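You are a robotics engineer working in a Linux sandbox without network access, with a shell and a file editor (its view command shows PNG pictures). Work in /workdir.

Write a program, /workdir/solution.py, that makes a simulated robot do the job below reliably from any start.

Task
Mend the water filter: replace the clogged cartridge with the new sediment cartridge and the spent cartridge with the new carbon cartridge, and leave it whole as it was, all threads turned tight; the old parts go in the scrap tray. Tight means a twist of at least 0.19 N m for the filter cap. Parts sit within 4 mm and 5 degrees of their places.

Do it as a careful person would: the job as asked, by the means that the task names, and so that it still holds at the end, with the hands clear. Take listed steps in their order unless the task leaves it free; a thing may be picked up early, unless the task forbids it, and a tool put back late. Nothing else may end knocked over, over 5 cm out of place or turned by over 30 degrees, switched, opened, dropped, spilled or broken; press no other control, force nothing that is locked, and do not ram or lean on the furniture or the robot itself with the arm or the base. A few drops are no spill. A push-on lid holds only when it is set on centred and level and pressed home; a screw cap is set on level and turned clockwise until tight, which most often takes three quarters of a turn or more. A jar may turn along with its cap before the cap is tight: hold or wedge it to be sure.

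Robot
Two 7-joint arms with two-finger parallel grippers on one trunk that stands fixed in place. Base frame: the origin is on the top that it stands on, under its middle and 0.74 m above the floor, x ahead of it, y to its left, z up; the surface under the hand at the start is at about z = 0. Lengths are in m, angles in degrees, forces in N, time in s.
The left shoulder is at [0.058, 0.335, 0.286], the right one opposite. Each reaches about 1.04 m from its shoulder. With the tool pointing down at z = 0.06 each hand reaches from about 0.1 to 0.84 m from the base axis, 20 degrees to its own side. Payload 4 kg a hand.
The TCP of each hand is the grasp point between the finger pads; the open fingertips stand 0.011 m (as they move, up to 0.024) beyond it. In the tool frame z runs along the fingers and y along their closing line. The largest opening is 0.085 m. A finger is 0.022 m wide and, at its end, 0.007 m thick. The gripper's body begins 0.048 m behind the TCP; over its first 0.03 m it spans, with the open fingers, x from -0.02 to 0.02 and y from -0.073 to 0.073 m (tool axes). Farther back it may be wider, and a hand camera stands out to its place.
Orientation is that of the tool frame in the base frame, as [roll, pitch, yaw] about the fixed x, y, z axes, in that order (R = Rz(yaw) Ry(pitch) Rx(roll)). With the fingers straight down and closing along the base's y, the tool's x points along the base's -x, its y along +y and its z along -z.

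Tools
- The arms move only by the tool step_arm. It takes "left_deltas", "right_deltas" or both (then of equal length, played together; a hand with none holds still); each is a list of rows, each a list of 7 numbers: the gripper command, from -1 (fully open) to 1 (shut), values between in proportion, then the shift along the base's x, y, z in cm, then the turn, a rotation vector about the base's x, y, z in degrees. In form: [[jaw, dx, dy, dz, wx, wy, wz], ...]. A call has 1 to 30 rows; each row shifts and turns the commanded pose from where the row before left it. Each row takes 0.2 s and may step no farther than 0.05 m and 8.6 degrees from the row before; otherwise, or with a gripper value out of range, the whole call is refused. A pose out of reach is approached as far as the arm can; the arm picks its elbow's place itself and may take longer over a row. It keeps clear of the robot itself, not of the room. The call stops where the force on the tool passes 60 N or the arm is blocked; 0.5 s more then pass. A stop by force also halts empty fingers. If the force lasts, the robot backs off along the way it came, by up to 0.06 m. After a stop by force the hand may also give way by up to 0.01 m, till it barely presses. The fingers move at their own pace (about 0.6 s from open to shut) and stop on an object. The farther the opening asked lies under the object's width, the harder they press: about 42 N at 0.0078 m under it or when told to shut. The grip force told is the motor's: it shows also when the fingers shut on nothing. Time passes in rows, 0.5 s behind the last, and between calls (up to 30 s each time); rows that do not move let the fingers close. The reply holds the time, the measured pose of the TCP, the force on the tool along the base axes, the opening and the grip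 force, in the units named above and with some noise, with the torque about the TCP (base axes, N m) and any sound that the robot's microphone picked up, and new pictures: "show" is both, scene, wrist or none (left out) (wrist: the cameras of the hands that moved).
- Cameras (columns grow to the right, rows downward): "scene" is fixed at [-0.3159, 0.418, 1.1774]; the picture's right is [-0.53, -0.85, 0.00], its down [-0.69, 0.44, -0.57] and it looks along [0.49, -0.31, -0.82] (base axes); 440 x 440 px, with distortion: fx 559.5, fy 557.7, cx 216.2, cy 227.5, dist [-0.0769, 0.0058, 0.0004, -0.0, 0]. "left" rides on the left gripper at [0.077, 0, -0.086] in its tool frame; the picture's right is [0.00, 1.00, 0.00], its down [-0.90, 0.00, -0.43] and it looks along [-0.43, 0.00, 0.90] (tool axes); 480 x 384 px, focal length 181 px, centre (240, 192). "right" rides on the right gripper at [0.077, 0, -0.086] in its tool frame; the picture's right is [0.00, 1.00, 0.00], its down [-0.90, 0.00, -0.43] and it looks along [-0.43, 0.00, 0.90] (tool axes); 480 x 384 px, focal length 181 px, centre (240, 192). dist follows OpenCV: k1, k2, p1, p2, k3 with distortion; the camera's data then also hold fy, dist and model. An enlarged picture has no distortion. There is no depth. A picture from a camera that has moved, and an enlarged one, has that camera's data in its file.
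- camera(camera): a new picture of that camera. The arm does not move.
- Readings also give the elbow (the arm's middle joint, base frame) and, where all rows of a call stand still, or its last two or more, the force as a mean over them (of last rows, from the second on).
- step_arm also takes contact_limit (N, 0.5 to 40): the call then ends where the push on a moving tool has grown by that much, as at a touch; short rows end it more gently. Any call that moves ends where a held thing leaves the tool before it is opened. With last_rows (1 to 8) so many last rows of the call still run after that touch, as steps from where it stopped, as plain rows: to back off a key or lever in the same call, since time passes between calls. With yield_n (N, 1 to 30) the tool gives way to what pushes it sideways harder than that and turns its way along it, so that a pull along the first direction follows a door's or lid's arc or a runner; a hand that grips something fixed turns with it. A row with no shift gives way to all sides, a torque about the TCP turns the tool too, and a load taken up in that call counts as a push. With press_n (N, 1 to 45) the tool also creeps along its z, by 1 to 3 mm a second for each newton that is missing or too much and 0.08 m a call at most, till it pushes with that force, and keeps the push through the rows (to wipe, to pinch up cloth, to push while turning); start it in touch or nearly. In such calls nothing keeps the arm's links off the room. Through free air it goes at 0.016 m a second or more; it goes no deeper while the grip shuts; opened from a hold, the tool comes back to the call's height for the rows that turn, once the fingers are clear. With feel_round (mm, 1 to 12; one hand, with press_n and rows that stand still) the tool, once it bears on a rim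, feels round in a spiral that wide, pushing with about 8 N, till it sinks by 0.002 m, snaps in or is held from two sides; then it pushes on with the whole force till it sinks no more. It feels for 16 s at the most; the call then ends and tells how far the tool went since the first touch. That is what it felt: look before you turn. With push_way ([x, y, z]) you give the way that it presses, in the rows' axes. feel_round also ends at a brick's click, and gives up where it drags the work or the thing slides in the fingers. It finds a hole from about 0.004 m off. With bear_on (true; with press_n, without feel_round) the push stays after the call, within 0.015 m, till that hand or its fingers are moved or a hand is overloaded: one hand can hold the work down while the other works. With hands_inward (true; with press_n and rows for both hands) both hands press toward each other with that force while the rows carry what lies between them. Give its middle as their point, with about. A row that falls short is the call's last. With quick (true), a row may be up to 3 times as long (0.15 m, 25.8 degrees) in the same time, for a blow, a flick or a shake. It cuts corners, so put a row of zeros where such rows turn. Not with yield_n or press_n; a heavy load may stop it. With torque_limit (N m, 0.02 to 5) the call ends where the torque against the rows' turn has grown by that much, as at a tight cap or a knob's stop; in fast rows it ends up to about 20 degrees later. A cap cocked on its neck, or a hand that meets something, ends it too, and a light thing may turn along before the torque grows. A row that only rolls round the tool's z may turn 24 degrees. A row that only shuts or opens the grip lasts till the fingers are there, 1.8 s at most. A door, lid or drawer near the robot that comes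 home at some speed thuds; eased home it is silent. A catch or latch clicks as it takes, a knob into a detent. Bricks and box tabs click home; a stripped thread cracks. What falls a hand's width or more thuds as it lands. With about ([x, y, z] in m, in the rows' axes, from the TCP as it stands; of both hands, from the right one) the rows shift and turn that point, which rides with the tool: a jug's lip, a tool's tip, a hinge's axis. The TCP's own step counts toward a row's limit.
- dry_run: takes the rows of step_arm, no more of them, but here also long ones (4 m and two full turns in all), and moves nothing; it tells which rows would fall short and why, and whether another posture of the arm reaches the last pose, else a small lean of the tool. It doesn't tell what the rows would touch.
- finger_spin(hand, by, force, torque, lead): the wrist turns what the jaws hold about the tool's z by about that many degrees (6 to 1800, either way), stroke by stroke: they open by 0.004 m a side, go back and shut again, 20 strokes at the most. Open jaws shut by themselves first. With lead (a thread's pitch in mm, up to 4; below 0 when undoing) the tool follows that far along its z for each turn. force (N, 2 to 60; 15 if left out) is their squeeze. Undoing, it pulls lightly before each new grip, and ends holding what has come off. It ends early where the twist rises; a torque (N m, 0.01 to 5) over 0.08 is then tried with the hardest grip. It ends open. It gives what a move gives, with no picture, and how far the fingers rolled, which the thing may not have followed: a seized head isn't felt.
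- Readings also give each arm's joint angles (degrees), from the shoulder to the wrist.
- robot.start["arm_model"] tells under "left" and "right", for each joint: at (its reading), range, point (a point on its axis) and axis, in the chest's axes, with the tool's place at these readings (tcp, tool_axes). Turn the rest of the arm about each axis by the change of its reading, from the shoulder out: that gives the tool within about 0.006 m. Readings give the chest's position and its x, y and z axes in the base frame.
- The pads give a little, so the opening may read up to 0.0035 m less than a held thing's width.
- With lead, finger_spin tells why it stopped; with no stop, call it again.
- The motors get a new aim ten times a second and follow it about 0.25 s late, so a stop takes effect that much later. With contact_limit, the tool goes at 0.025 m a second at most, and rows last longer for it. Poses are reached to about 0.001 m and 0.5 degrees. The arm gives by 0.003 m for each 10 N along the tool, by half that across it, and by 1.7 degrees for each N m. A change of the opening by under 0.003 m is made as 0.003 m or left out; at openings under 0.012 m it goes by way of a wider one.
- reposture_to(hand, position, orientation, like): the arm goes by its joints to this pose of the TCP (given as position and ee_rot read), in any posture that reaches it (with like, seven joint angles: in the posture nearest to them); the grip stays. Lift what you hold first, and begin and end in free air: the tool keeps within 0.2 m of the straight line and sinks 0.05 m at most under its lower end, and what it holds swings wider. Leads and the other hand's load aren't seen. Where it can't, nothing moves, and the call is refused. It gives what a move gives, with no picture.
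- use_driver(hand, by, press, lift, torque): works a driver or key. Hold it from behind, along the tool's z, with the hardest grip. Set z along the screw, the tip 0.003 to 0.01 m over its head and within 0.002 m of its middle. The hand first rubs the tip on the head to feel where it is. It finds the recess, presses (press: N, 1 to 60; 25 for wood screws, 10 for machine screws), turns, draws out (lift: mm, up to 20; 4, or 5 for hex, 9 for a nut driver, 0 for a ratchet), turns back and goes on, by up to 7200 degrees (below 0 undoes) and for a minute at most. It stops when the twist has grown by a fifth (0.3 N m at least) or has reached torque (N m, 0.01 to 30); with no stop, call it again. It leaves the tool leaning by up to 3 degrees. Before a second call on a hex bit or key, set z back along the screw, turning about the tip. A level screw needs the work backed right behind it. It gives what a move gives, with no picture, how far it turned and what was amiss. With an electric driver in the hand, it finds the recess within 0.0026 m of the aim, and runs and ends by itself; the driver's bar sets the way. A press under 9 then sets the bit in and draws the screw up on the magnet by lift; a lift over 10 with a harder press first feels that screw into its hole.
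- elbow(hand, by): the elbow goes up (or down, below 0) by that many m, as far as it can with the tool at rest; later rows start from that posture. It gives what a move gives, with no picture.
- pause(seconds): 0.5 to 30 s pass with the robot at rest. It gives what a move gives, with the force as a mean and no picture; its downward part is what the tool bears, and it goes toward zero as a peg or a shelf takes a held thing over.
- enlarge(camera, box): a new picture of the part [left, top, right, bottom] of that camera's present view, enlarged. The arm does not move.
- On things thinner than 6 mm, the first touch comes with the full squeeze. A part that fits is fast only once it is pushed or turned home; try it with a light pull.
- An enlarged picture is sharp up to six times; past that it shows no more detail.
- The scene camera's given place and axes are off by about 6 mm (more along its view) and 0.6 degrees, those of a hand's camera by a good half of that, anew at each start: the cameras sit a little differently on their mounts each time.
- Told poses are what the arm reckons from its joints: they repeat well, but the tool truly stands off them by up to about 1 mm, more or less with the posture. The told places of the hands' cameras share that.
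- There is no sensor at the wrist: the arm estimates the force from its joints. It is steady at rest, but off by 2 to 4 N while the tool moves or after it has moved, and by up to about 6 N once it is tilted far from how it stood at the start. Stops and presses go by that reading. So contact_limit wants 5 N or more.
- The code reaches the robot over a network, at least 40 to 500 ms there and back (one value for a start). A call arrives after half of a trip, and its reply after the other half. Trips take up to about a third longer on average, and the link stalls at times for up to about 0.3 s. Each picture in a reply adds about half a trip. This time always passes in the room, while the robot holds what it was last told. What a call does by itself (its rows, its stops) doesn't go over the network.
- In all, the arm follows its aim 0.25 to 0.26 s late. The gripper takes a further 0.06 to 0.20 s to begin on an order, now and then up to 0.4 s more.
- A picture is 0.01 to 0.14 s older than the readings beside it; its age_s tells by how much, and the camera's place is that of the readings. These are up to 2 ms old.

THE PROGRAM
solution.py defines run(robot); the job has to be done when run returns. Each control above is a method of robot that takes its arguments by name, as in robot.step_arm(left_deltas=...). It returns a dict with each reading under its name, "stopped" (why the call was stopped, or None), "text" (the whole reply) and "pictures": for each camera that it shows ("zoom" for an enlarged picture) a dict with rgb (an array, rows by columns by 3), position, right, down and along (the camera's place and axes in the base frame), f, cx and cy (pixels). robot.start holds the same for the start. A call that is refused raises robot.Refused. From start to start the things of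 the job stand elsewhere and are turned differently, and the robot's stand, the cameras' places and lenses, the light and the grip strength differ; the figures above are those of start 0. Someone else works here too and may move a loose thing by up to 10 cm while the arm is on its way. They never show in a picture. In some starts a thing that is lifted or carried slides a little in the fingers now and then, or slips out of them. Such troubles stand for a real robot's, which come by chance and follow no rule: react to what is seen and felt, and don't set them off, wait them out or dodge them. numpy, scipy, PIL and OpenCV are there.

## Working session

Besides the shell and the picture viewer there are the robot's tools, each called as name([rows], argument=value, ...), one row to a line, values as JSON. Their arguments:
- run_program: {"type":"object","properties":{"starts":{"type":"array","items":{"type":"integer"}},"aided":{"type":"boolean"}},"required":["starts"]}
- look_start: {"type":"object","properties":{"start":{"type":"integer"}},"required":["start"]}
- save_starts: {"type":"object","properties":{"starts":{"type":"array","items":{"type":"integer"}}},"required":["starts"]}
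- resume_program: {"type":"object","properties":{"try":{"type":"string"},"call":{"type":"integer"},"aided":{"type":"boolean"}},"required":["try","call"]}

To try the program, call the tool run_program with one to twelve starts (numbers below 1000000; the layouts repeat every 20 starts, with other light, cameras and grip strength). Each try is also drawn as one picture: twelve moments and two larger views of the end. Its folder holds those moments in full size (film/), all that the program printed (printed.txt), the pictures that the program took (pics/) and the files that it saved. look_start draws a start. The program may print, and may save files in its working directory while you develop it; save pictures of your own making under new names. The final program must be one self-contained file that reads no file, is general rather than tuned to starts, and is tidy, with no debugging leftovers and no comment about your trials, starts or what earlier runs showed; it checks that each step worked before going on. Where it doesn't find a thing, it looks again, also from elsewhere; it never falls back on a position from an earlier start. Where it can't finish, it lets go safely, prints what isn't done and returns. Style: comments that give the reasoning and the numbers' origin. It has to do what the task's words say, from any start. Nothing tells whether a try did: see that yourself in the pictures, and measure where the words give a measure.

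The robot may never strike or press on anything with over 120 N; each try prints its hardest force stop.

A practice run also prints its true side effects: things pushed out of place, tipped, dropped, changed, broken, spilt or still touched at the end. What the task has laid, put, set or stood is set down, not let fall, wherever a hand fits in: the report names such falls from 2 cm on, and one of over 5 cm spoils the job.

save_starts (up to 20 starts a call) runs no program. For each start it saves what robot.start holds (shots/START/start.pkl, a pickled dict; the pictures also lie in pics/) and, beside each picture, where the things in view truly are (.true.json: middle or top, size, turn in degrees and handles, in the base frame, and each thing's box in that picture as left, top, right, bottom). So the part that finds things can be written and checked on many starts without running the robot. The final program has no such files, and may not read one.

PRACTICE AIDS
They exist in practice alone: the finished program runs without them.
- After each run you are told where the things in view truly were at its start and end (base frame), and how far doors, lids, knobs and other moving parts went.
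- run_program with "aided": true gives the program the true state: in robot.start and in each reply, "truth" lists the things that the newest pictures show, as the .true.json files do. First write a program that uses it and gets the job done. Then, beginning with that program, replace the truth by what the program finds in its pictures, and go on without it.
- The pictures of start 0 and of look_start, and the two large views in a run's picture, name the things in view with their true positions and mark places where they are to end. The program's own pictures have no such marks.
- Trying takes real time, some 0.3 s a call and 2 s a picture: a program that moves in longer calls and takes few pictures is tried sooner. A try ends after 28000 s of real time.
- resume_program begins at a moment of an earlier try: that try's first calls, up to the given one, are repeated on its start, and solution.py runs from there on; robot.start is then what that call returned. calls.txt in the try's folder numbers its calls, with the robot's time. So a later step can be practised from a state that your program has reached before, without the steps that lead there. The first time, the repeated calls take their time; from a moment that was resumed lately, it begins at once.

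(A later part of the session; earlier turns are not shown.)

run_program(starts=[1,2,3,4,5,6], aided=true)

```text
start 1: the program ran to its end; ended at 403 s after 240 calls; force stops 0; side effects: none; picture: runs/010_start1/film.png
truly, at the start (base frame, m): sediment cartridge middle [0.237, 0.006, 0.063], turned -35.0 degrees; carbon cartridge middle [0.59, 0.193, 0.063], turned 39.0 degrees; filter cap middle [0.355, 0.008, 0.146], turned -90.0 degrees; filter cap middle [0.355, -0.108, 0.146], turned -90.0 degrees; clogged cartridge middle [0.355, 0.008, 0.101], turned -90.0 degrees; spent cartridge middle [0.355, -0.108, 0.101], turned -90.0 degrees; scrap tray top [0.345, -0.34, 0.004], turned -90.0 degrees; leaflet middle [0.588, -0.146, 0.133], turned -90.0 degrees; scrap tray middle [0.345, -0.34, 0.018], turned -90.0 degrees; water filter middle [0.383, -0.041, 0.068], turned -90.0 degrees
truly, at the end (base frame, m): sediment cartridge middle [0.355, 0.008, 0.101], turned -16.0 degrees; carbon cartridge middle [0.354, -0.106, 0.101], turned 0.0 degrees; filter cap middle [0.355, 0.009, 0.146], turned -45.0 degrees; filter cap middle [0.355, -0.107, 0.146], turned -41.0 degrees; clogged cartridge middle [0.395, -0.386, 0.067], turned -95.0 degrees; spent cartridge middle [0.396, -0.295, 0.067], turned -90.0 degrees; scrap tray top [0.345, -0.34, 0.004], turned -90.0 degrees; scrap tray middle [0.345, -0.34, 0.018], turned -90.0 degrees
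 cartridge [0.354, -0.107, 0.101] 0.0 0 rel [  -0.8   -0.3 -124.3]
   see over filter cap [0.36, 0.181, 0.023] -162.0 0 rel [  0.    0.5 -76.7]
   see carried filter cap [0.355, 0.009, 0.233] -43.0 0 rel [-0.3  0.6 -6.9]
l set t 250.8 [0.355, 0.0079, 0.1619] [179.7, 0.1, 92.0] F [0.3, -0.9, 0.0] Tz -0.04 op 0.058 26.7 j [89, 40, 67, 103, -40, 65, -101] stopped in row 6 (left hand): the force on the tool changed by as much as was asked; the c 
l turn 0 t 258.9 [0.3557, 0.0081, 0.1596] [179.6, 0.2, 172.4] F [-1.0, -0.1, 6.2] Tz 0.16 op 0.058 26.5 j [38, 28, -14, 101, 9, 53, 132]  
l turn 1 t 273.0 [0.3552, 0.0084, 0.156] [179.9, 0.3, 172.3] F [-0.3, -0.5, 3.7] Tz 0.02 op 0.0572 26.5 j [49, 27, 3, 102, -1, 51, 141]  
l turn 2 t 286.5 [0.3553, 0.0081, 0.1527] [179.5, 0.2, 172.4] F [-1.4, -0.5, 3.5] Tz 0.1 op 0.058 26.5 j [61, 28, 19, 102, -10, 52, 150]  
       1060 0.15 None None
       1065 0.31 None None
       1070 0.37 None None
       1075 0.41 None None
       1080 0.4 [([0.383, -0.041, 0.068], -90.0)] -42.0
       1085 1.0 [([0.383, -0.041, 0.068], -90.0)] -45.0
       1090 0.54 [([0.383, -0.041, 0.068], -90.0)] -45.0
       1095 0.41 [([0.383, -0.041, 0.068], -90.0)] -45.0
   see done filter cap [0.355, 0.008, 0.146] -45.0 0 rel [ -0.4  -0.8 -62.5]
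   see over filter cap [0.18, 0.14, 0.023] -144.0 0 rel [  0.    0.4 -77. ]
   see carried filter cap [0.355, -0.106, 0.234] -40.0 0 rel [-0.7 -0.2 -6.3]
r set t 338.4 [0.3554, -0.1072, 0.1616] [179.9, -0.2, 177.9] F [-1.8, -2.4, 3.1] Tz 0.02 op 0.0577 27.0 j [-12, 52, -87, 112, 54, 74, 85] stopped in row 6 (right hand): the force on the tool changed by as much as was asked; the  
r turn 0 t 346.4 [0.3549, -0.1066, 0.1593] [180.0, -0.1, -101.9] F [-1.9, -2.2, 6.2] Tz 0.11 op 0.0577 26.3 j [30, 20, -10, 113, 4, 47, -143]  
r turn 1 t 359.8 [0.3551, -0.1059, 0.1579] [-179.9, 0.1, -101.8] F [-2.5, -0.1, 2.5] Tz 0.05 op 0.058 26.5 j [19, 22, -24, 113, 12, 48, -151]  
r turn 2 t 372.8 [0.355, -0.1061, 0.157] [-179.9, 0.1, -101.8] F [-2.5, -2.1, 5.2] Tz -0.02 op 0.0572 26.9 j [17, 22, -26, 113, 13, 48, -152]  
       1060 0.09 None None
       1065 0.16 None None
       1070 0.21 None None
       1075 0.35 None None
       1080 0.35 [([0.383, -0.04, 0.068], -90.0)] -35.0
       1085 0.26 [([0.383, -0.04, 0.068], -90.0)] -40.0
       1090 0.33 [([0.383, -0.04, 0.068], -90.0)] -41.0
       1095 0.84 [([0.383, -0.04, 0.068], -90.0)] -41.0
   see done filter cap [0.355, -0.107, 0.146] -41.0 0 rel [ -0.7  -1.2 -70.2]

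start 2: the program ran to its end; ended at 400 s after 207 calls; force stops 0; side effects: filter cap b on the floor; filter unit was pushed out of place; picture: runs/010_start2/film.png
truly, at the start (base frame, m): sediment cartridge middle [0.172, 0.135, 0.063], turned 153.0 degrees; carbon cartridge middle [0.34, 0.276, 0.063], turned 113.0 degrees; filter cap middle [0.305, 0.108, 0.146], turned -90.0 degrees; filter cap middle [0.305, -0.008, 0.146], turned -90.0 degrees; clogged cartridge middle [0.305, 0.108, 0.101], turned -90.0 degrees; spent cartridge middle [0.305, -0.008, 0.101], turned -90.0 degrees; scrap tray top [0.295, -0.24, 0.004], turned -90.0 degrees; leaflet middle [0.597, 0.15, 0.133], turned -90.0 degrees; water filter middle [0.333, 0.059, 0.068], turned -90.0 degrees; scrap tray middle [0.295, -0.24, 0.018], turned -90.0 degrees
truly, at the end (base frame, m): sediment cartridge middle [0.34, 0.058, 0.101], turned 169.0 degrees; carbon cartridge middle [0.332, -0.057, 0.101], turned 63.0 degrees; filter cap middle [0.341, 0.058, 0.146], turned -60.0 degrees; clogged cartridge middle [0.345, -0.287, 0.067], turned -90.0 degrees; spent cartridge middle [0.345, -0.195, 0.067], turned -90.0 degrees; scrap tray top [0.295, -0.24, 0.004], turned -90.0 degrees; water filter middle [0.366, 0.007, 0.068], turned -94.0 degrees; leaflet middle [0.597, 0.15, 0.133], turned -90.0 degrees
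 -0.04 op 0.0853 0.0 j [76, 18, 43, 122, -18, 45, 136]  {'stops so far': 2}
l EXTRA t 369.7 [0.3035, 0.1088, 0.2113] [-179.6, -0.2, -157.5] F [1.7, -0.6, -0.7] Tz 0.05 op 0.0853 0.1 j [80, 11, 45, 117, -10, 56, 128]  {'stops so far': 2}
   see done filter cap [0.305, 0.109, 0.146] -62.0 0 rel [  1.5   0.2 -65.3]
l EXTRA t 372.0 [0.3035, 0.1088, 0.301] [-179.4, -0.1, -157.5] F [1.6, -0.6, -0.9] Tz 0.07 op 0.0853 0.1 j [82, 3, 43, 105, -3, 72, 120]  {'stops so far': 2}
l EXTRA t 377.6 [0.3605, 0.5004, 0.3794] [-179.8, 0.1, 28.7] F [1.1, -1.1, -0.1] Tz 0.03 op 0.0853 0.1 j [36, 8, 76, 90, -7, 88, 12]  {'stops so far': 2}
r EXTRA t 378.6 [0.3602, -0.4997, 0.3801] [-180.0, 0.1, -28.6] F [-1.9, -2.1, 1.4] Tz 0.14 op 0.0848 0.0 j [-31, 4, -1, 89, 0, 87, 1]  {'stops so far': 2}
r EXTRA t 383.4 [0.1994, 0.2794, 0.27] [179.9, 0.1, 76.9] F [0.2, -3.6, 0.6] Tz 0.1 op 0.0848 0.1 j [65, 53, -44, 39, 34, 96, -14]  {'stops so far': 2}
r EXTRA t 385.2 [0.1997, 0.2797, 0.1004] [179.9, 0.1, 76.9] F [0.5, -1.3, 1.5] Tz 0.04 op 0.0848 0.0 j [60, 60, -43, 59, 38, 73, -21]  {'stops so far': 2}
   see over filter cap [0.305, 0.109, 0.146] -62.0 0 rel [ 105.3 -170.7   45.6]
r EXTRA t 388.9 [0.2979, 0.1217, 0.042] [177.0, 2.0, 77.7] F [-11.8, 19.4, 15.7] Tz 0.21 op 0.0855 1.7 j [41, 54, -41, 90, 45, 56, -21]  {'stops so far': 2}
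r SHORT [0.305 0.109 0.029] t 388.9 [0.2979, 0.1217, 0.042] [177.0, 2.0, 77.7] F [-11.8, 19.4, 15.7] Tz 0.21 op 0.0855 1.7 j [41, 54, -41, 90, 45, 56, -21]  {'stops so far': 2}
r EXTRA t 391.2 [0.2988, 0.1218, 0.053] [176.0, -0.2, 77.6] F [-12.6, 8.3, 37.4] Tz 0.57 op 0.0489 39.1 j [40, 52, -41, 92, 46, 54, -22]  {'stops so far': 2}
r STOP t 393.0 [0.3047, 0.1089, 0.0773] [179.9, 0.2, 77.4] F [-0.2, -0.5, -0.1] Tz 0.06 op 0.0 34.4 j [35, 50, -45, 92, 41, 56, -16] stopped in row 3 (right hand): the held thing left the tool; the commanded pose is now the {'stops so far': 2}
stopped in row 3 (right hand): the held thing left the tool; the commanded pose is now the measured one
LOST filter cap
r  t 393.0 [0.3047, 0.1089, 0.0773] [179.9, 0.2, 77.4] F [-0.2, -0.5, -0.1] Tz 0.06 op 0.0 34.4 j [35, 50, -45, 92, 41, 56, -16] stopped in row 3 (right hand): the held thing left the tool; the commanded pose is now the {'stops so far': 2}
r EXTRA t 398.8 [0.3046, 0.1089, 0.3601] [180.0, -0.2, 77.5] F [-1.3, -2.3, 1.6] Tz 0.17 op 0.0853 0.1 j [35, 35, -54, 61, 28, 96, -3]  {'stops so far': 2}
   see lost filter cap [0.341, 0.058, 0.146] -60.0 0 rel [  36.4  -50.9 -214.1]

start 3: the program ran to its end; ended at 162 s after 80 calls; force stops 0; side effects: none; picture: runs/010_start3/film.png
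truly, at the start (base frame, m): sediment cartridge middle [0.195, 0.134, 0.063], turned -111.0 degrees; carbon cartridge middle [0.334, 0.245, 0.063], turned 86.0 degrees; filter cap middle [0.305, 0.108, 0.146], turned -90.0 degrees; filter cap middle [0.305, -0.008, 0.146], turned -90.0 degrees; clogged cartridge middle [0.305, 0.108, 0.101], turned -90.0 degrees; spent cartridge middle [0.305, -0.008, 0.101], turned -90.0 degrees; scrap tray top [0.295, -0.24, 0.004], turned -90.0 degrees; water filter middle [0.333, 0.059, 0.068], turned -90.0 degrees; leaflet middle [0.582, 0.057, 0.133], turned -98.0 degrees; scrap tray middle [0.295, -0.24, 0.018], turned -90.0 degrees
truly, at the end (base frame, m): sediment cartridge middle [0.195, 0.134, 0.063], turned -111.0 degrees; carbon cartridge middle [0.335, 0.246, 0.063], turned 85.0 degrees; filter cap middle [0.16, -0.061, 0.023], turned 143.0 degrees; filter cap middle [0.297, 0.217, 0.029], turned -44.0 degrees; clogged cartridge middle [0.305, 0.108, 0.101], turned -90.0 degrees; spent cartridge middle [0.306, -0.008, 0.101], turned -90.0 degrees; scrap tray top [0.295, -0.24, 0.004], turned -90.0 degrees; water filter middle [0.334, 0.059, 0.068], turned -90.0 degrees; leaflet middle [0.582, 0.057, 0.133], turned -98.0 degrees
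14]  
   see carried filter cap [0.185, 0.27, 0.234] -153.0 0 rel [ 1.4  0.7 -6.5]
r SHORT [0.18  0.28  0.045] t 143.3 [0.1845, 0.2694, 0.2335] [179.8, 0.0, 83.2] F [-0.4, -0.5, 1.2] Tz 0.02 op 0.0573 21.8 j [61, 53, -50, 50, 38, 90, -14]  
r SHORT [0.18 0.28 0.02] t 144.1 [0.1843, 0.2694, 0.2334] [179.8, 0.0, 83.3] F [-0.4, -0.5, 1.2] Tz 0.03 op 0.0573 21.7 j [61, 53, -50, 50, 38, 90, -14]  
r EXTRA t 145.2 [0.1876, 0.2681, 0.2303] [179.7, 0.1, 83.2] F [1.3, -2.4, -1.2] Tz 0.09 op 0.0839 0.0 j [61, 53, -50, 51, 38, 89, -14]  {'the left upper arm leant on something, up to 5 N': '', 'heard': 'thud'}
r EXTRA t 146.8 [0.1839, 0.2696, 0.3329] [179.8, 0.0, 83.3] F [-0.5, 0.7, -0.2] Tz -0.02 op 0.0851 0.0 j [68, 51, -48, 30, 38, 106, -7]  {'the left upper arm leant on something, up to 5 N': ''}
r SHORT [0.18 0.28 0.12] t 146.8 [0.1839, 0.2696, 0.3329] [179.8, 0.0, 83.3] F [-0.5, 0.7, -0.2] Tz -0.02 op 0.0851 0.0 j [68, 51, -48, 30, 38, 106, -7]  {'the left upper arm leant on something, up to 5 N': ''}
   see parked filter cap [0.297, 0.217, 0.029] -44.0 90 rel [ 113.1  -52.6 -303.9]
r SHORT [0.1812 0.2769 0.26  ] t 148.8 [0.1842, 0.2693, 0.3783] [-180.0, -0.1, 83.3] F [0.1, 1.1, -1.4] Tz 0.1 op 0.0851 0.0 j [75, 54, -35, 11, 32, 118, 1]  
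r SHORT [0.305 0.108 0.22 ] t 151.6 [0.3082, 0.0994, 0.3381] [-179.7, -0.2, 4.2] F [-1.3, 1.2, 1.2] Tz 0.08 op 0.0851 0.2 j [45, 28, -26, 67, 12, 87, -65]  
   see over clogged cartridge [0.305, 0.108, 0.101] -90.0 0 rel [  -3.2    8.6 -237.1]
r SHORT [0.305 0.108 0.161] t 153.6 [0.3077, 0.1021, 0.2434] [-179.8, -0.2, 4.3] F [1.0, 0.7, 1.5] Tz 0.16 op 0.0644 0.0 j [44, 31, -27, 80, 14, 72, -68]  
r pull t 156.4 [0.307, 0.1025, 0.2497] [-179.8, -0.2, 4.3] F [0.8, 0.4, -0.1] Tz 0.08 op 0.0 17.8 j [44, 31, -27, 79, 14, 73, -67]  
r SHORT [0.3058 0.1062 0.1917] t 156.4 [0.307, 0.1025, 0.2497] [-179.8, -0.2, 4.3] F [0.8, 0.4, -0.1] Tz 0.08 op 0.0 17.8 j [44, 31, -27, 79, 14, 73, -67]  
r SHORT [0.3058 0.1062 0.32  ] t 158.4 [0.307, 0.1027, 0.378] [-179.8, -0.2, 4.3] F [-0.8, 0.4, -0.1] Tz 0.15 op 0.0 17.6 j [46, 28, -27, 59, 12, 95, -65]  
LOST clogged cartridge
r  t 158.4 [0.307, 0.1027, 0.378] [-179.8, -0.2, 4.3] F [-0.8, 0.4, -0.1] Tz 0.15 op 0.0 17.6 j [46, 28, -27, 59, 12, 95, -65]  
r SHORT [0.3058 0.1062 0.36  ] t 162.1 [0.3071, 0.1023, 0.4183] [-179.8, -0.1, 4.3] F [-0.4, 0.5, 0.7] Tz 0.04 op 0.0851 0.1 j [48, 29, -26, 50, 13, 103, -64]  
   see lost clogged cartridge [0.305, 0.108, 0.101] -90.0 0 rel [  -2.1    5.7 -317.3]

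start 4: the program ran to its end; ended at 275 s after 147 calls; force stops 0; side effects: none; picture: runs/010_start4/film.png
truly, at the start (base frame, m): sediment cartridge middle [0.137, 0.199, 0.063], turned 95.0 degrees; carbon cartridge middle [0.139, 0.006, 0.063], turned 102.0 degrees; filter cap middle [0.255, 0.008, 0.146], turned -90.0 degrees; filter cap middle [0.255, -0.108, 0.146], turned -90.0 degrees; clogged cartridge middle [0.255, 0.008, 0.101], turned -90.0 degrees; spent cartridge middle [0.255, -0.108, 0.101], turned -90.0 degrees; scrap tray top [0.245, -0.34, 0.004], turned -90.0 degrees; leaflet middle [0.517, -0.089, 0.133], turned -92.0 degrees; scrap tray middle [0.245, -0.34, 0.018], turned -90.0 degrees; water filter middle [0.283, -0.041, 0.068], turned -90.0 degrees
truly, at the end (base frame, m): sediment cartridge middle [0.256, 0.007, 0.101], turned 71.0 degrees; carbon cartridge middle [0.139, 0.005, 0.063], turned 99.0 degrees; filter cap middle [0.099, -0.139, 0.023], turned 150.0 degrees; filter cap middle [0.282, 0.182, 0.023], turned -165.0 degrees; clogged cartridge middle [0.295, -0.387, 0.067], turned -90.0 degrees; spent cartridge middle [0.296, -0.295, 0.067], turned -90.0 degrees; scrap tray top [0.245, -0.34, 0.004], turned -90.0 degrees; water filter middle [0.283, -0.042, 0.068], turned -90.0 degrees; scrap tray middle [0.245, -0.34, 0.018], turned -90.0 degrees
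[0.295, -0.387, 0.067] -90.0 0 rel [  -0.2   -2.3 -193. ]
   see over spent cartridge [0.254, -0.109, 0.101] -90.0 0 rel [  -0.9   -2.3 -118.6]
r pull t 198.6 [0.2548, -0.1084, 0.167] [-179.6, 0.3, 0.2] F [0.3, 0.3, -2.2] Tz -0.15 op 0.0392 28.7 j [24, 12, -27, 125, 7, 45, -56]  
   see held spent cartridge [0.254, -0.109, 0.26] -90.0 0 rel [  0.    0.2 -60.8]
   see carried spent cartridge [0.295, -0.295, 0.26] -90.0 0 rel [  0.   -0.1 -60.5]
   see  scrap tray [0.245, -0.34, 0.018] -90.0 0 rel [ -50.   -45.1 -302.5]
   see put spent cartridge [0.296, -0.295, 0.067] -90.0 0 rel [   0.6    0.  -193.2]
   see far sediment cartridge [0.137, 0.199, 0.063] 95.0 0 rel [-222.1 -301.1 -317.5]
plan right [0.137 0.199 0.122] 0
   see high sediment cartridge [0.137, 0.199, 0.063] 95.0 0 rel [  -0.9    0.1 -236.3]
   see over sediment cartridge [0.137, 0.199, 0.063] 95.0 0 rel [   0.     0.8 -126.7]
   see at sediment cartridge [0.137, 0.199, 0.063] 95.0 0 rel [  0.2   0.2 -59.5]
   see held sediment cartridge [0.138, 0.199, 0.246] 93.0 1 rel [  1.1  -0.4 -74.4]
   see carried sediment cartridge [0.256, 0.005, 0.246] 71.0 1 rel [  0.6  -1.1 -73.6]
r in t 247.3 [0.2549, 0.0082, 0.1747] [-179.9, 0.0, 60.3] F [-0.7, -0.4, 2.0] Tz -0.04 op 0.0385 28.7 j [35, 24, -34, 108, 17, 53, -16] stopped in row 22 (right hand): the force on the tool changed by as much as was asked; the 
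   see in sediment cartridge [0.256, 0.007, 0.101] 71.0 0 rel [   0.5   -1.3 -134.3]
   see far carbon cartridge [0.139, 0.006, 0.063] 102.0 0 rel [-220.4 -494.1 -316.2]
plan left [0.139 0.006 0.122] 0
   see high carbon cartridge [0.139, 0.006, 0.063] 102.0 0 rel [   1.3    0.6 -235.9]
   see over carbon cartridge [0.139, 0.006, 0.063] 102.0 0 rel [   0.1    0.  -126.9]
   see at carbon cartridge [0.139, 0.006, 0.063] 102.0 0 rel [  0.   -0.9 -58.7]
l STOP t 269.6 [0.1384, 0.0065, 0.2266] [180.0, 0.2, -76.2] F [-1.2, -0.6, -0.2] Tz -0.33 op 0.0 23.1 j [125, 13, 58, 114, -12, 60, 16] stopped in row 5 (left hand): the held thing left the tool; the commanded pose is now the  
stopped in row 5 (left hand): the held thing left the tool; the commanded pose is now the measured one
LOST carbon cartridge
l  t 269.6 [0.1384, 0.0065, 0.2266] [180.0, 0.2, -76.2] F [-1.2, -0.6, -0.2] Tz -0.33 op 0.0 23.1 j [125, 13, 58, 114, -12, 60, 16] stopped in row 5 (left hand): the held thing left the tool; the commanded pose is now the  
   see lost carbon cartridge [0.139, 0.005, 0.063] 99.0 0 rel [   0.6   -1.6 -297.5]

start 5: the program ran to its end; ended at 456 s after 240 calls; force stops 0; side effects: none; picture: runs/010_start5/film.png
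truly, at the start (base frame, m): sediment cartridge middle [0.393, 0.311, 0.063], turned 78.0 degrees; carbon cartridge middle [0.218, 0.269, 0.063], turned 137.0 degrees; filter cap middle [0.255, 0.058, 0.146], turned -90.0 degrees; filter cap middle [0.255, -0.058, 0.146], turned -90.0 degrees; clogged cartridge middle [0.255, 0.058, 0.101], turned -90.0 degrees; spent cartridge middle [0.255, -0.058, 0.101], turned -90.0 degrees; scrap tray top [0.245, -0.29, 0.004], turned -90.0 degrees; leaflet middle [0.534, -0.041, 0.133], turned -99.0 degrees; water filter middle [0.283, 0.009, 0.068], turned -90.0 degrees; scrap tray middle [0.245, -0.29, 0.018], turned -90.0 degrees
truly, at the end (base frame, m): sediment cartridge middle [0.256, 0.057, 0.101], turned 27.0 degrees; carbon cartridge middle [0.255, -0.057, 0.101], turned 96.0 degrees; filter cap middle [0.255, 0.058, 0.146], turned -42.0 degrees; filter cap middle [0.255, -0.058, 0.146], turned -45.0 degrees; clogged cartridge middle [0.295, -0.335, 0.067], turned -90.0 degrees; spent cartridge middle [0.295, -0.245, 0.067], turned -90.0 degrees; scrap tray top [0.245, -0.29, 0.004], turned -90.0 degrees; scrap tray middle [0.245, -0.29, 0.018], turned -90.0 degrees
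55, -0.057, 0.101] 96.0 0 rel [   0.5    0.6 -119.1]
   see over filter cap [0.281, 0.561, 0.023] -83.0 0 rel [  0.3   1.2 -76.7]
   see carried filter cap [0.255, 0.057, 0.233] -43.0 0 rel [-0.5 -0.9 -6.3]
l set t 287.8 [0.2549, 0.0581, 0.1615] [180.0, 0.4, 86.1] F [-0.2, -0.8, 2.3] Tz -0.11 op 0.0576 43.5 j [-74, -40, -96, 118, -45, 65, -87] stopped in row 5 (left hand): the force on the tool changed by as much as was asked; the c 
l turn 0 t 296.0 [0.2545, 0.0579, 0.1592] [179.8, 0.2, 165.7] F [-3.2, -4.2, 4.9] Tz -0.19 op 0.0576 42.9 j [-108, -17, -154, 119, -10, 46, 155]  
l turn 1 t 310.1 [0.2545, 0.0582, 0.1575] [180.0, -0.1, 165.7] F [-3.3, -1.9, 4.1] Tz -0.22 op 0.058 43.6 j [-106, -18, -151, 119, -12, 46, 157]  
l turn 2 t 324.4 [0.2548, 0.058, 0.1556] [-180.0, 0.2, 165.7] F [-4.0, -1.4, 4.7] Tz -0.07 op 0.0572 43.7 j [-107, -18, -151, 119, -12, 45, 157]  
       1060 0.18 None None
       1065 0.1 None None
       1070 0.18 None None
       1075 0.39 None None
       1080 0.16 [([0.283, 0.009, 0.068], -90.0)] -41.0
       1085 0.72 [([0.284, 0.009, 0.068], -90.0)] -42.0
       1090 0.69 [([0.284, 0.009, 0.068], -90.0)] -42.0
       1095 1.4 [([0.284, 0.009, 0.068], -90.0)] -42.0
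   see done filter cap [0.255, 0.058, 0.146] -42.0 0 rel [ -0.7   0.  -67.3]
   see over filter cap [0.1, 0.14, 0.023] -153.0 0 rel [ -0.1   0.5 -76.7]
   see carried filter cap [0.255, -0.058, 0.235] -44.0 0 rel [-0.7 -0.2 -5.5]
r set t 384.6 [0.256, -0.058, 0.1614] [-179.8, -0.2, -165.3] F [-0.8, -0.6, 1.1] Tz 0.02 op 0.0572 43.4 j [4, 36, -75, 118, 42, 59, 96] stopped in row 6 (right hand): the force on the tool changed by as much as was asked; the  
r turn 0 t 392.8 [0.255, -0.0571, 0.159] [-179.9, -0.2, -85.0] F [-3.6, 1.8, 3.8] Tz -0.07 op 0.0572 43.6 j [53, 16, -2, 119, 1, 45, -140]  
r turn 1 t 406.4 [0.2549, -0.0573, 0.1578] [180.0, -0.1, -85.2] F [-3.5, 1.8, 5.6] Tz -0.08 op 0.058 43.7 j [38, 17, -20, 119, 8, 45, -149]  
r turn 2 t 420.4 [0.2548, -0.0575, 0.155] [180.0, 0.0, -85.3] F [-4.9, 1.3, 5.5] Tz 0.1 op 0.0568 43.8 j [31, 19, -28, 119, 12, 45, -153]  
       1060 0.02 None None
       1065 0.13 None None
       1070 -0.04 None None
       1075 0.25 None None
       1080 0.2 [([0.283, 0.009, 0.068], -90.0)] -44.0
       1085 1.34 [([0.283, 0.009, 0.068], -90.0)] -45.0
       1090 0.58 [([0.283, 0.009, 0.068], -90.0)] -45.0
       1095 1.26 [([0.283, 0.009, 0.068], -90.0)] -45.0
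   see done filter cap [0.255, -0.058, 0.146] -45.0 0 rel [ -0.3   0.2 -66.8]

start 6: the program ran to its end; ended at 414 s after 240 calls; force stops 0; side effects: none; picture: runs/010_start6/film.png
truly, at the start (base frame, m): sediment cartridge middle [0.193, 0.145, 0.063], turned -26.0 degrees; carbon cartridge middle [0.348, 0.16, 0.063], turned 59.0 degrees; filter cap middle [0.305, 0.008, 0.146], turned -90.0 degrees; filter cap middle [0.305, -0.108, 0.146], turned -90.0 degrees; clogged cartridge middle [0.305, 0.008, 0.101], turned -90.0 degrees; spent cartridge middle [0.305, -0.108, 0.101], turned -90.0 degrees; scrap tray top [0.295, -0.34, 0.004], turned -90.0 degrees; scrap tray middle [0.295, -0.34, 0.018], turned -90.0 degrees; leaflet middle [0.582, -0.045, 0.133], turned -96.0 degrees; water filter middle [0.333, -0.041, 0.068], turned -90.0 degrees
truly, at the end (base frame, m): sediment cartridge middle [0.305, 0.008, 0.101], turned -25.0 degrees; carbon cartridge middle [0.305, -0.109, 0.101], turned 30.0 degrees; filter cap middle [0.304, 0.008, 0.146], turned -45.0 degrees; filter cap middle [0.305, -0.108, 0.146], turned -45.0 degrees; clogged cartridge middle [0.345, -0.386, 0.067], turned -90.0 degrees; spent cartridge middle [0.345, -0.295, 0.067], turned -90.0 degrees; scrap tray top [0.295, -0.34, 0.004], turned -90.0 degrees; scrap tray middle [0.295, -0.34, 0.018], turned -90.0 degrees
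tridge [0.305, -0.109, 0.101] 30.0 0 rel [   0.    0. -119.]
   see over filter cap [0.16, -0.061, 0.023] 154.0 0 rel [ -0.5  -0.8 -76.7]
   see carried filter cap [0.305, 0.009, 0.234] -44.0 0 rel [ 0.3  0.6 -6.2]
l set t 257.2 [0.3046, 0.0075, 0.1616] [179.8, 0.1, 87.0] F [-1.4, -0.8, 0.8] Tz 0.06 op 0.0576 34.4 j [103, 50, 88, 109, -52, 76, -86] stopped in row 6 (left hand): the force on the tool changed by as much as was asked; the c 
l turn 0 t 265.2 [0.3044, 0.0074, 0.1589] [179.9, 0.0, 167.2] F [-0.9, -3.0, 3.8] Tz -0.06 op 0.0576 34.5 j [56, 23, 5, 107, -2, 50, 142]  
l turn 1 t 278.9 [0.3033, 0.0076, 0.156] [179.8, -0.1, 167.3] F [-3.1, 0.8, 6.1] Tz 0.01 op 0.0576 34.7 j [66, 24, 18, 108, -10, 50, 150]  
l turn 2 t 292.7 [0.3035, 0.0078, 0.1527] [-179.8, 0.0, 167.1] F [-0.3, -0.6, 1.8] Tz -0.02 op 0.0576 34.2 j [69, 24, 22, 109, -12, 49, 152]  
       1060 0.1 None None
       1065 0.08 None None
       1070 0.24 None None
       1075 0.42 None None
       1080 0.31 [([0.333, -0.041, 0.068], -90.0)] -43.0
       1085 0.56 [([0.333, -0.041, 0.068], -90.0)] -45.0
       1090 0.45 [([0.333, -0.041, 0.068], -90.0)] -45.0
       1095 0.52 [([0.333, -0.041, 0.068], -90.0)] -45.0
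   see done filter cap [0.304, 0.008, 0.146] -45.0 0 rel [ -0.6  -0.5 -62.2]
   see over filter cap [0.26, 0.281, 0.023] -154.0 0 rel [ -0.6   2.  -77. ]
   see carried filter cap [0.305, -0.109, 0.233] -44.0 0 rel [ 0.1 -0.1 -7. ]
r set t 348.1 [0.3045, -0.1085, 0.162] [179.8, -0.3, -177.6] F [-1.9, 1.0, 0.5] Tz 0.05 op 0.058 34.3 j [-10, 35, -75, 118, 41, 58, 96] stopped in row 5 (right hand): the force on the tool changed by as much as was asked; the  
r turn 0 t 356.2 [0.3047, -0.1085, 0.1598] [179.8, -0.1, -97.6] F [-3.7, 0.3, 5.5] Tz 0.04 op 0.058 34.7 j [40, 15, -2, 120, 1, 45, -140]  
r turn 1 t 369.6 [0.3045, -0.1081, 0.1577] [-180.0, -0.1, -97.7] F [-2.7, 0.8, 6.0] Tz -0.02 op 0.0572 34.9 j [18, 18, -30, 120, 12, 45, -153]  
r turn 2 t 383.3 [0.3048, -0.1079, 0.1554] [179.6, 0.0, -97.3] F [-2.8, 2.5, 3.7] Tz -0.06 op 0.058 34.5 j [22, 18, -25, 120, 10, 45, -150]  
       1060 0.04 None None
       1065 0.2 None None
       1070 0.26 None None
       1075 0.29 None None
       1080 0.5 [([0.333, -0.041, 0.068], -90.0)] -44.0
       1085 1.17 [([0.333, -0.041, 0.068], -90.0)] -45.0
       1090 0.63 [([0.333, -0.041, 0.068], -90.0)] -45.0
       1095 0.34 [([0.333, -0.041, 0.068], -90.0)] -45.0
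   see done filter cap [0.305, -0.108, 0.146] -45.0 0 rel [  0.9   0.4 -67.5]
```

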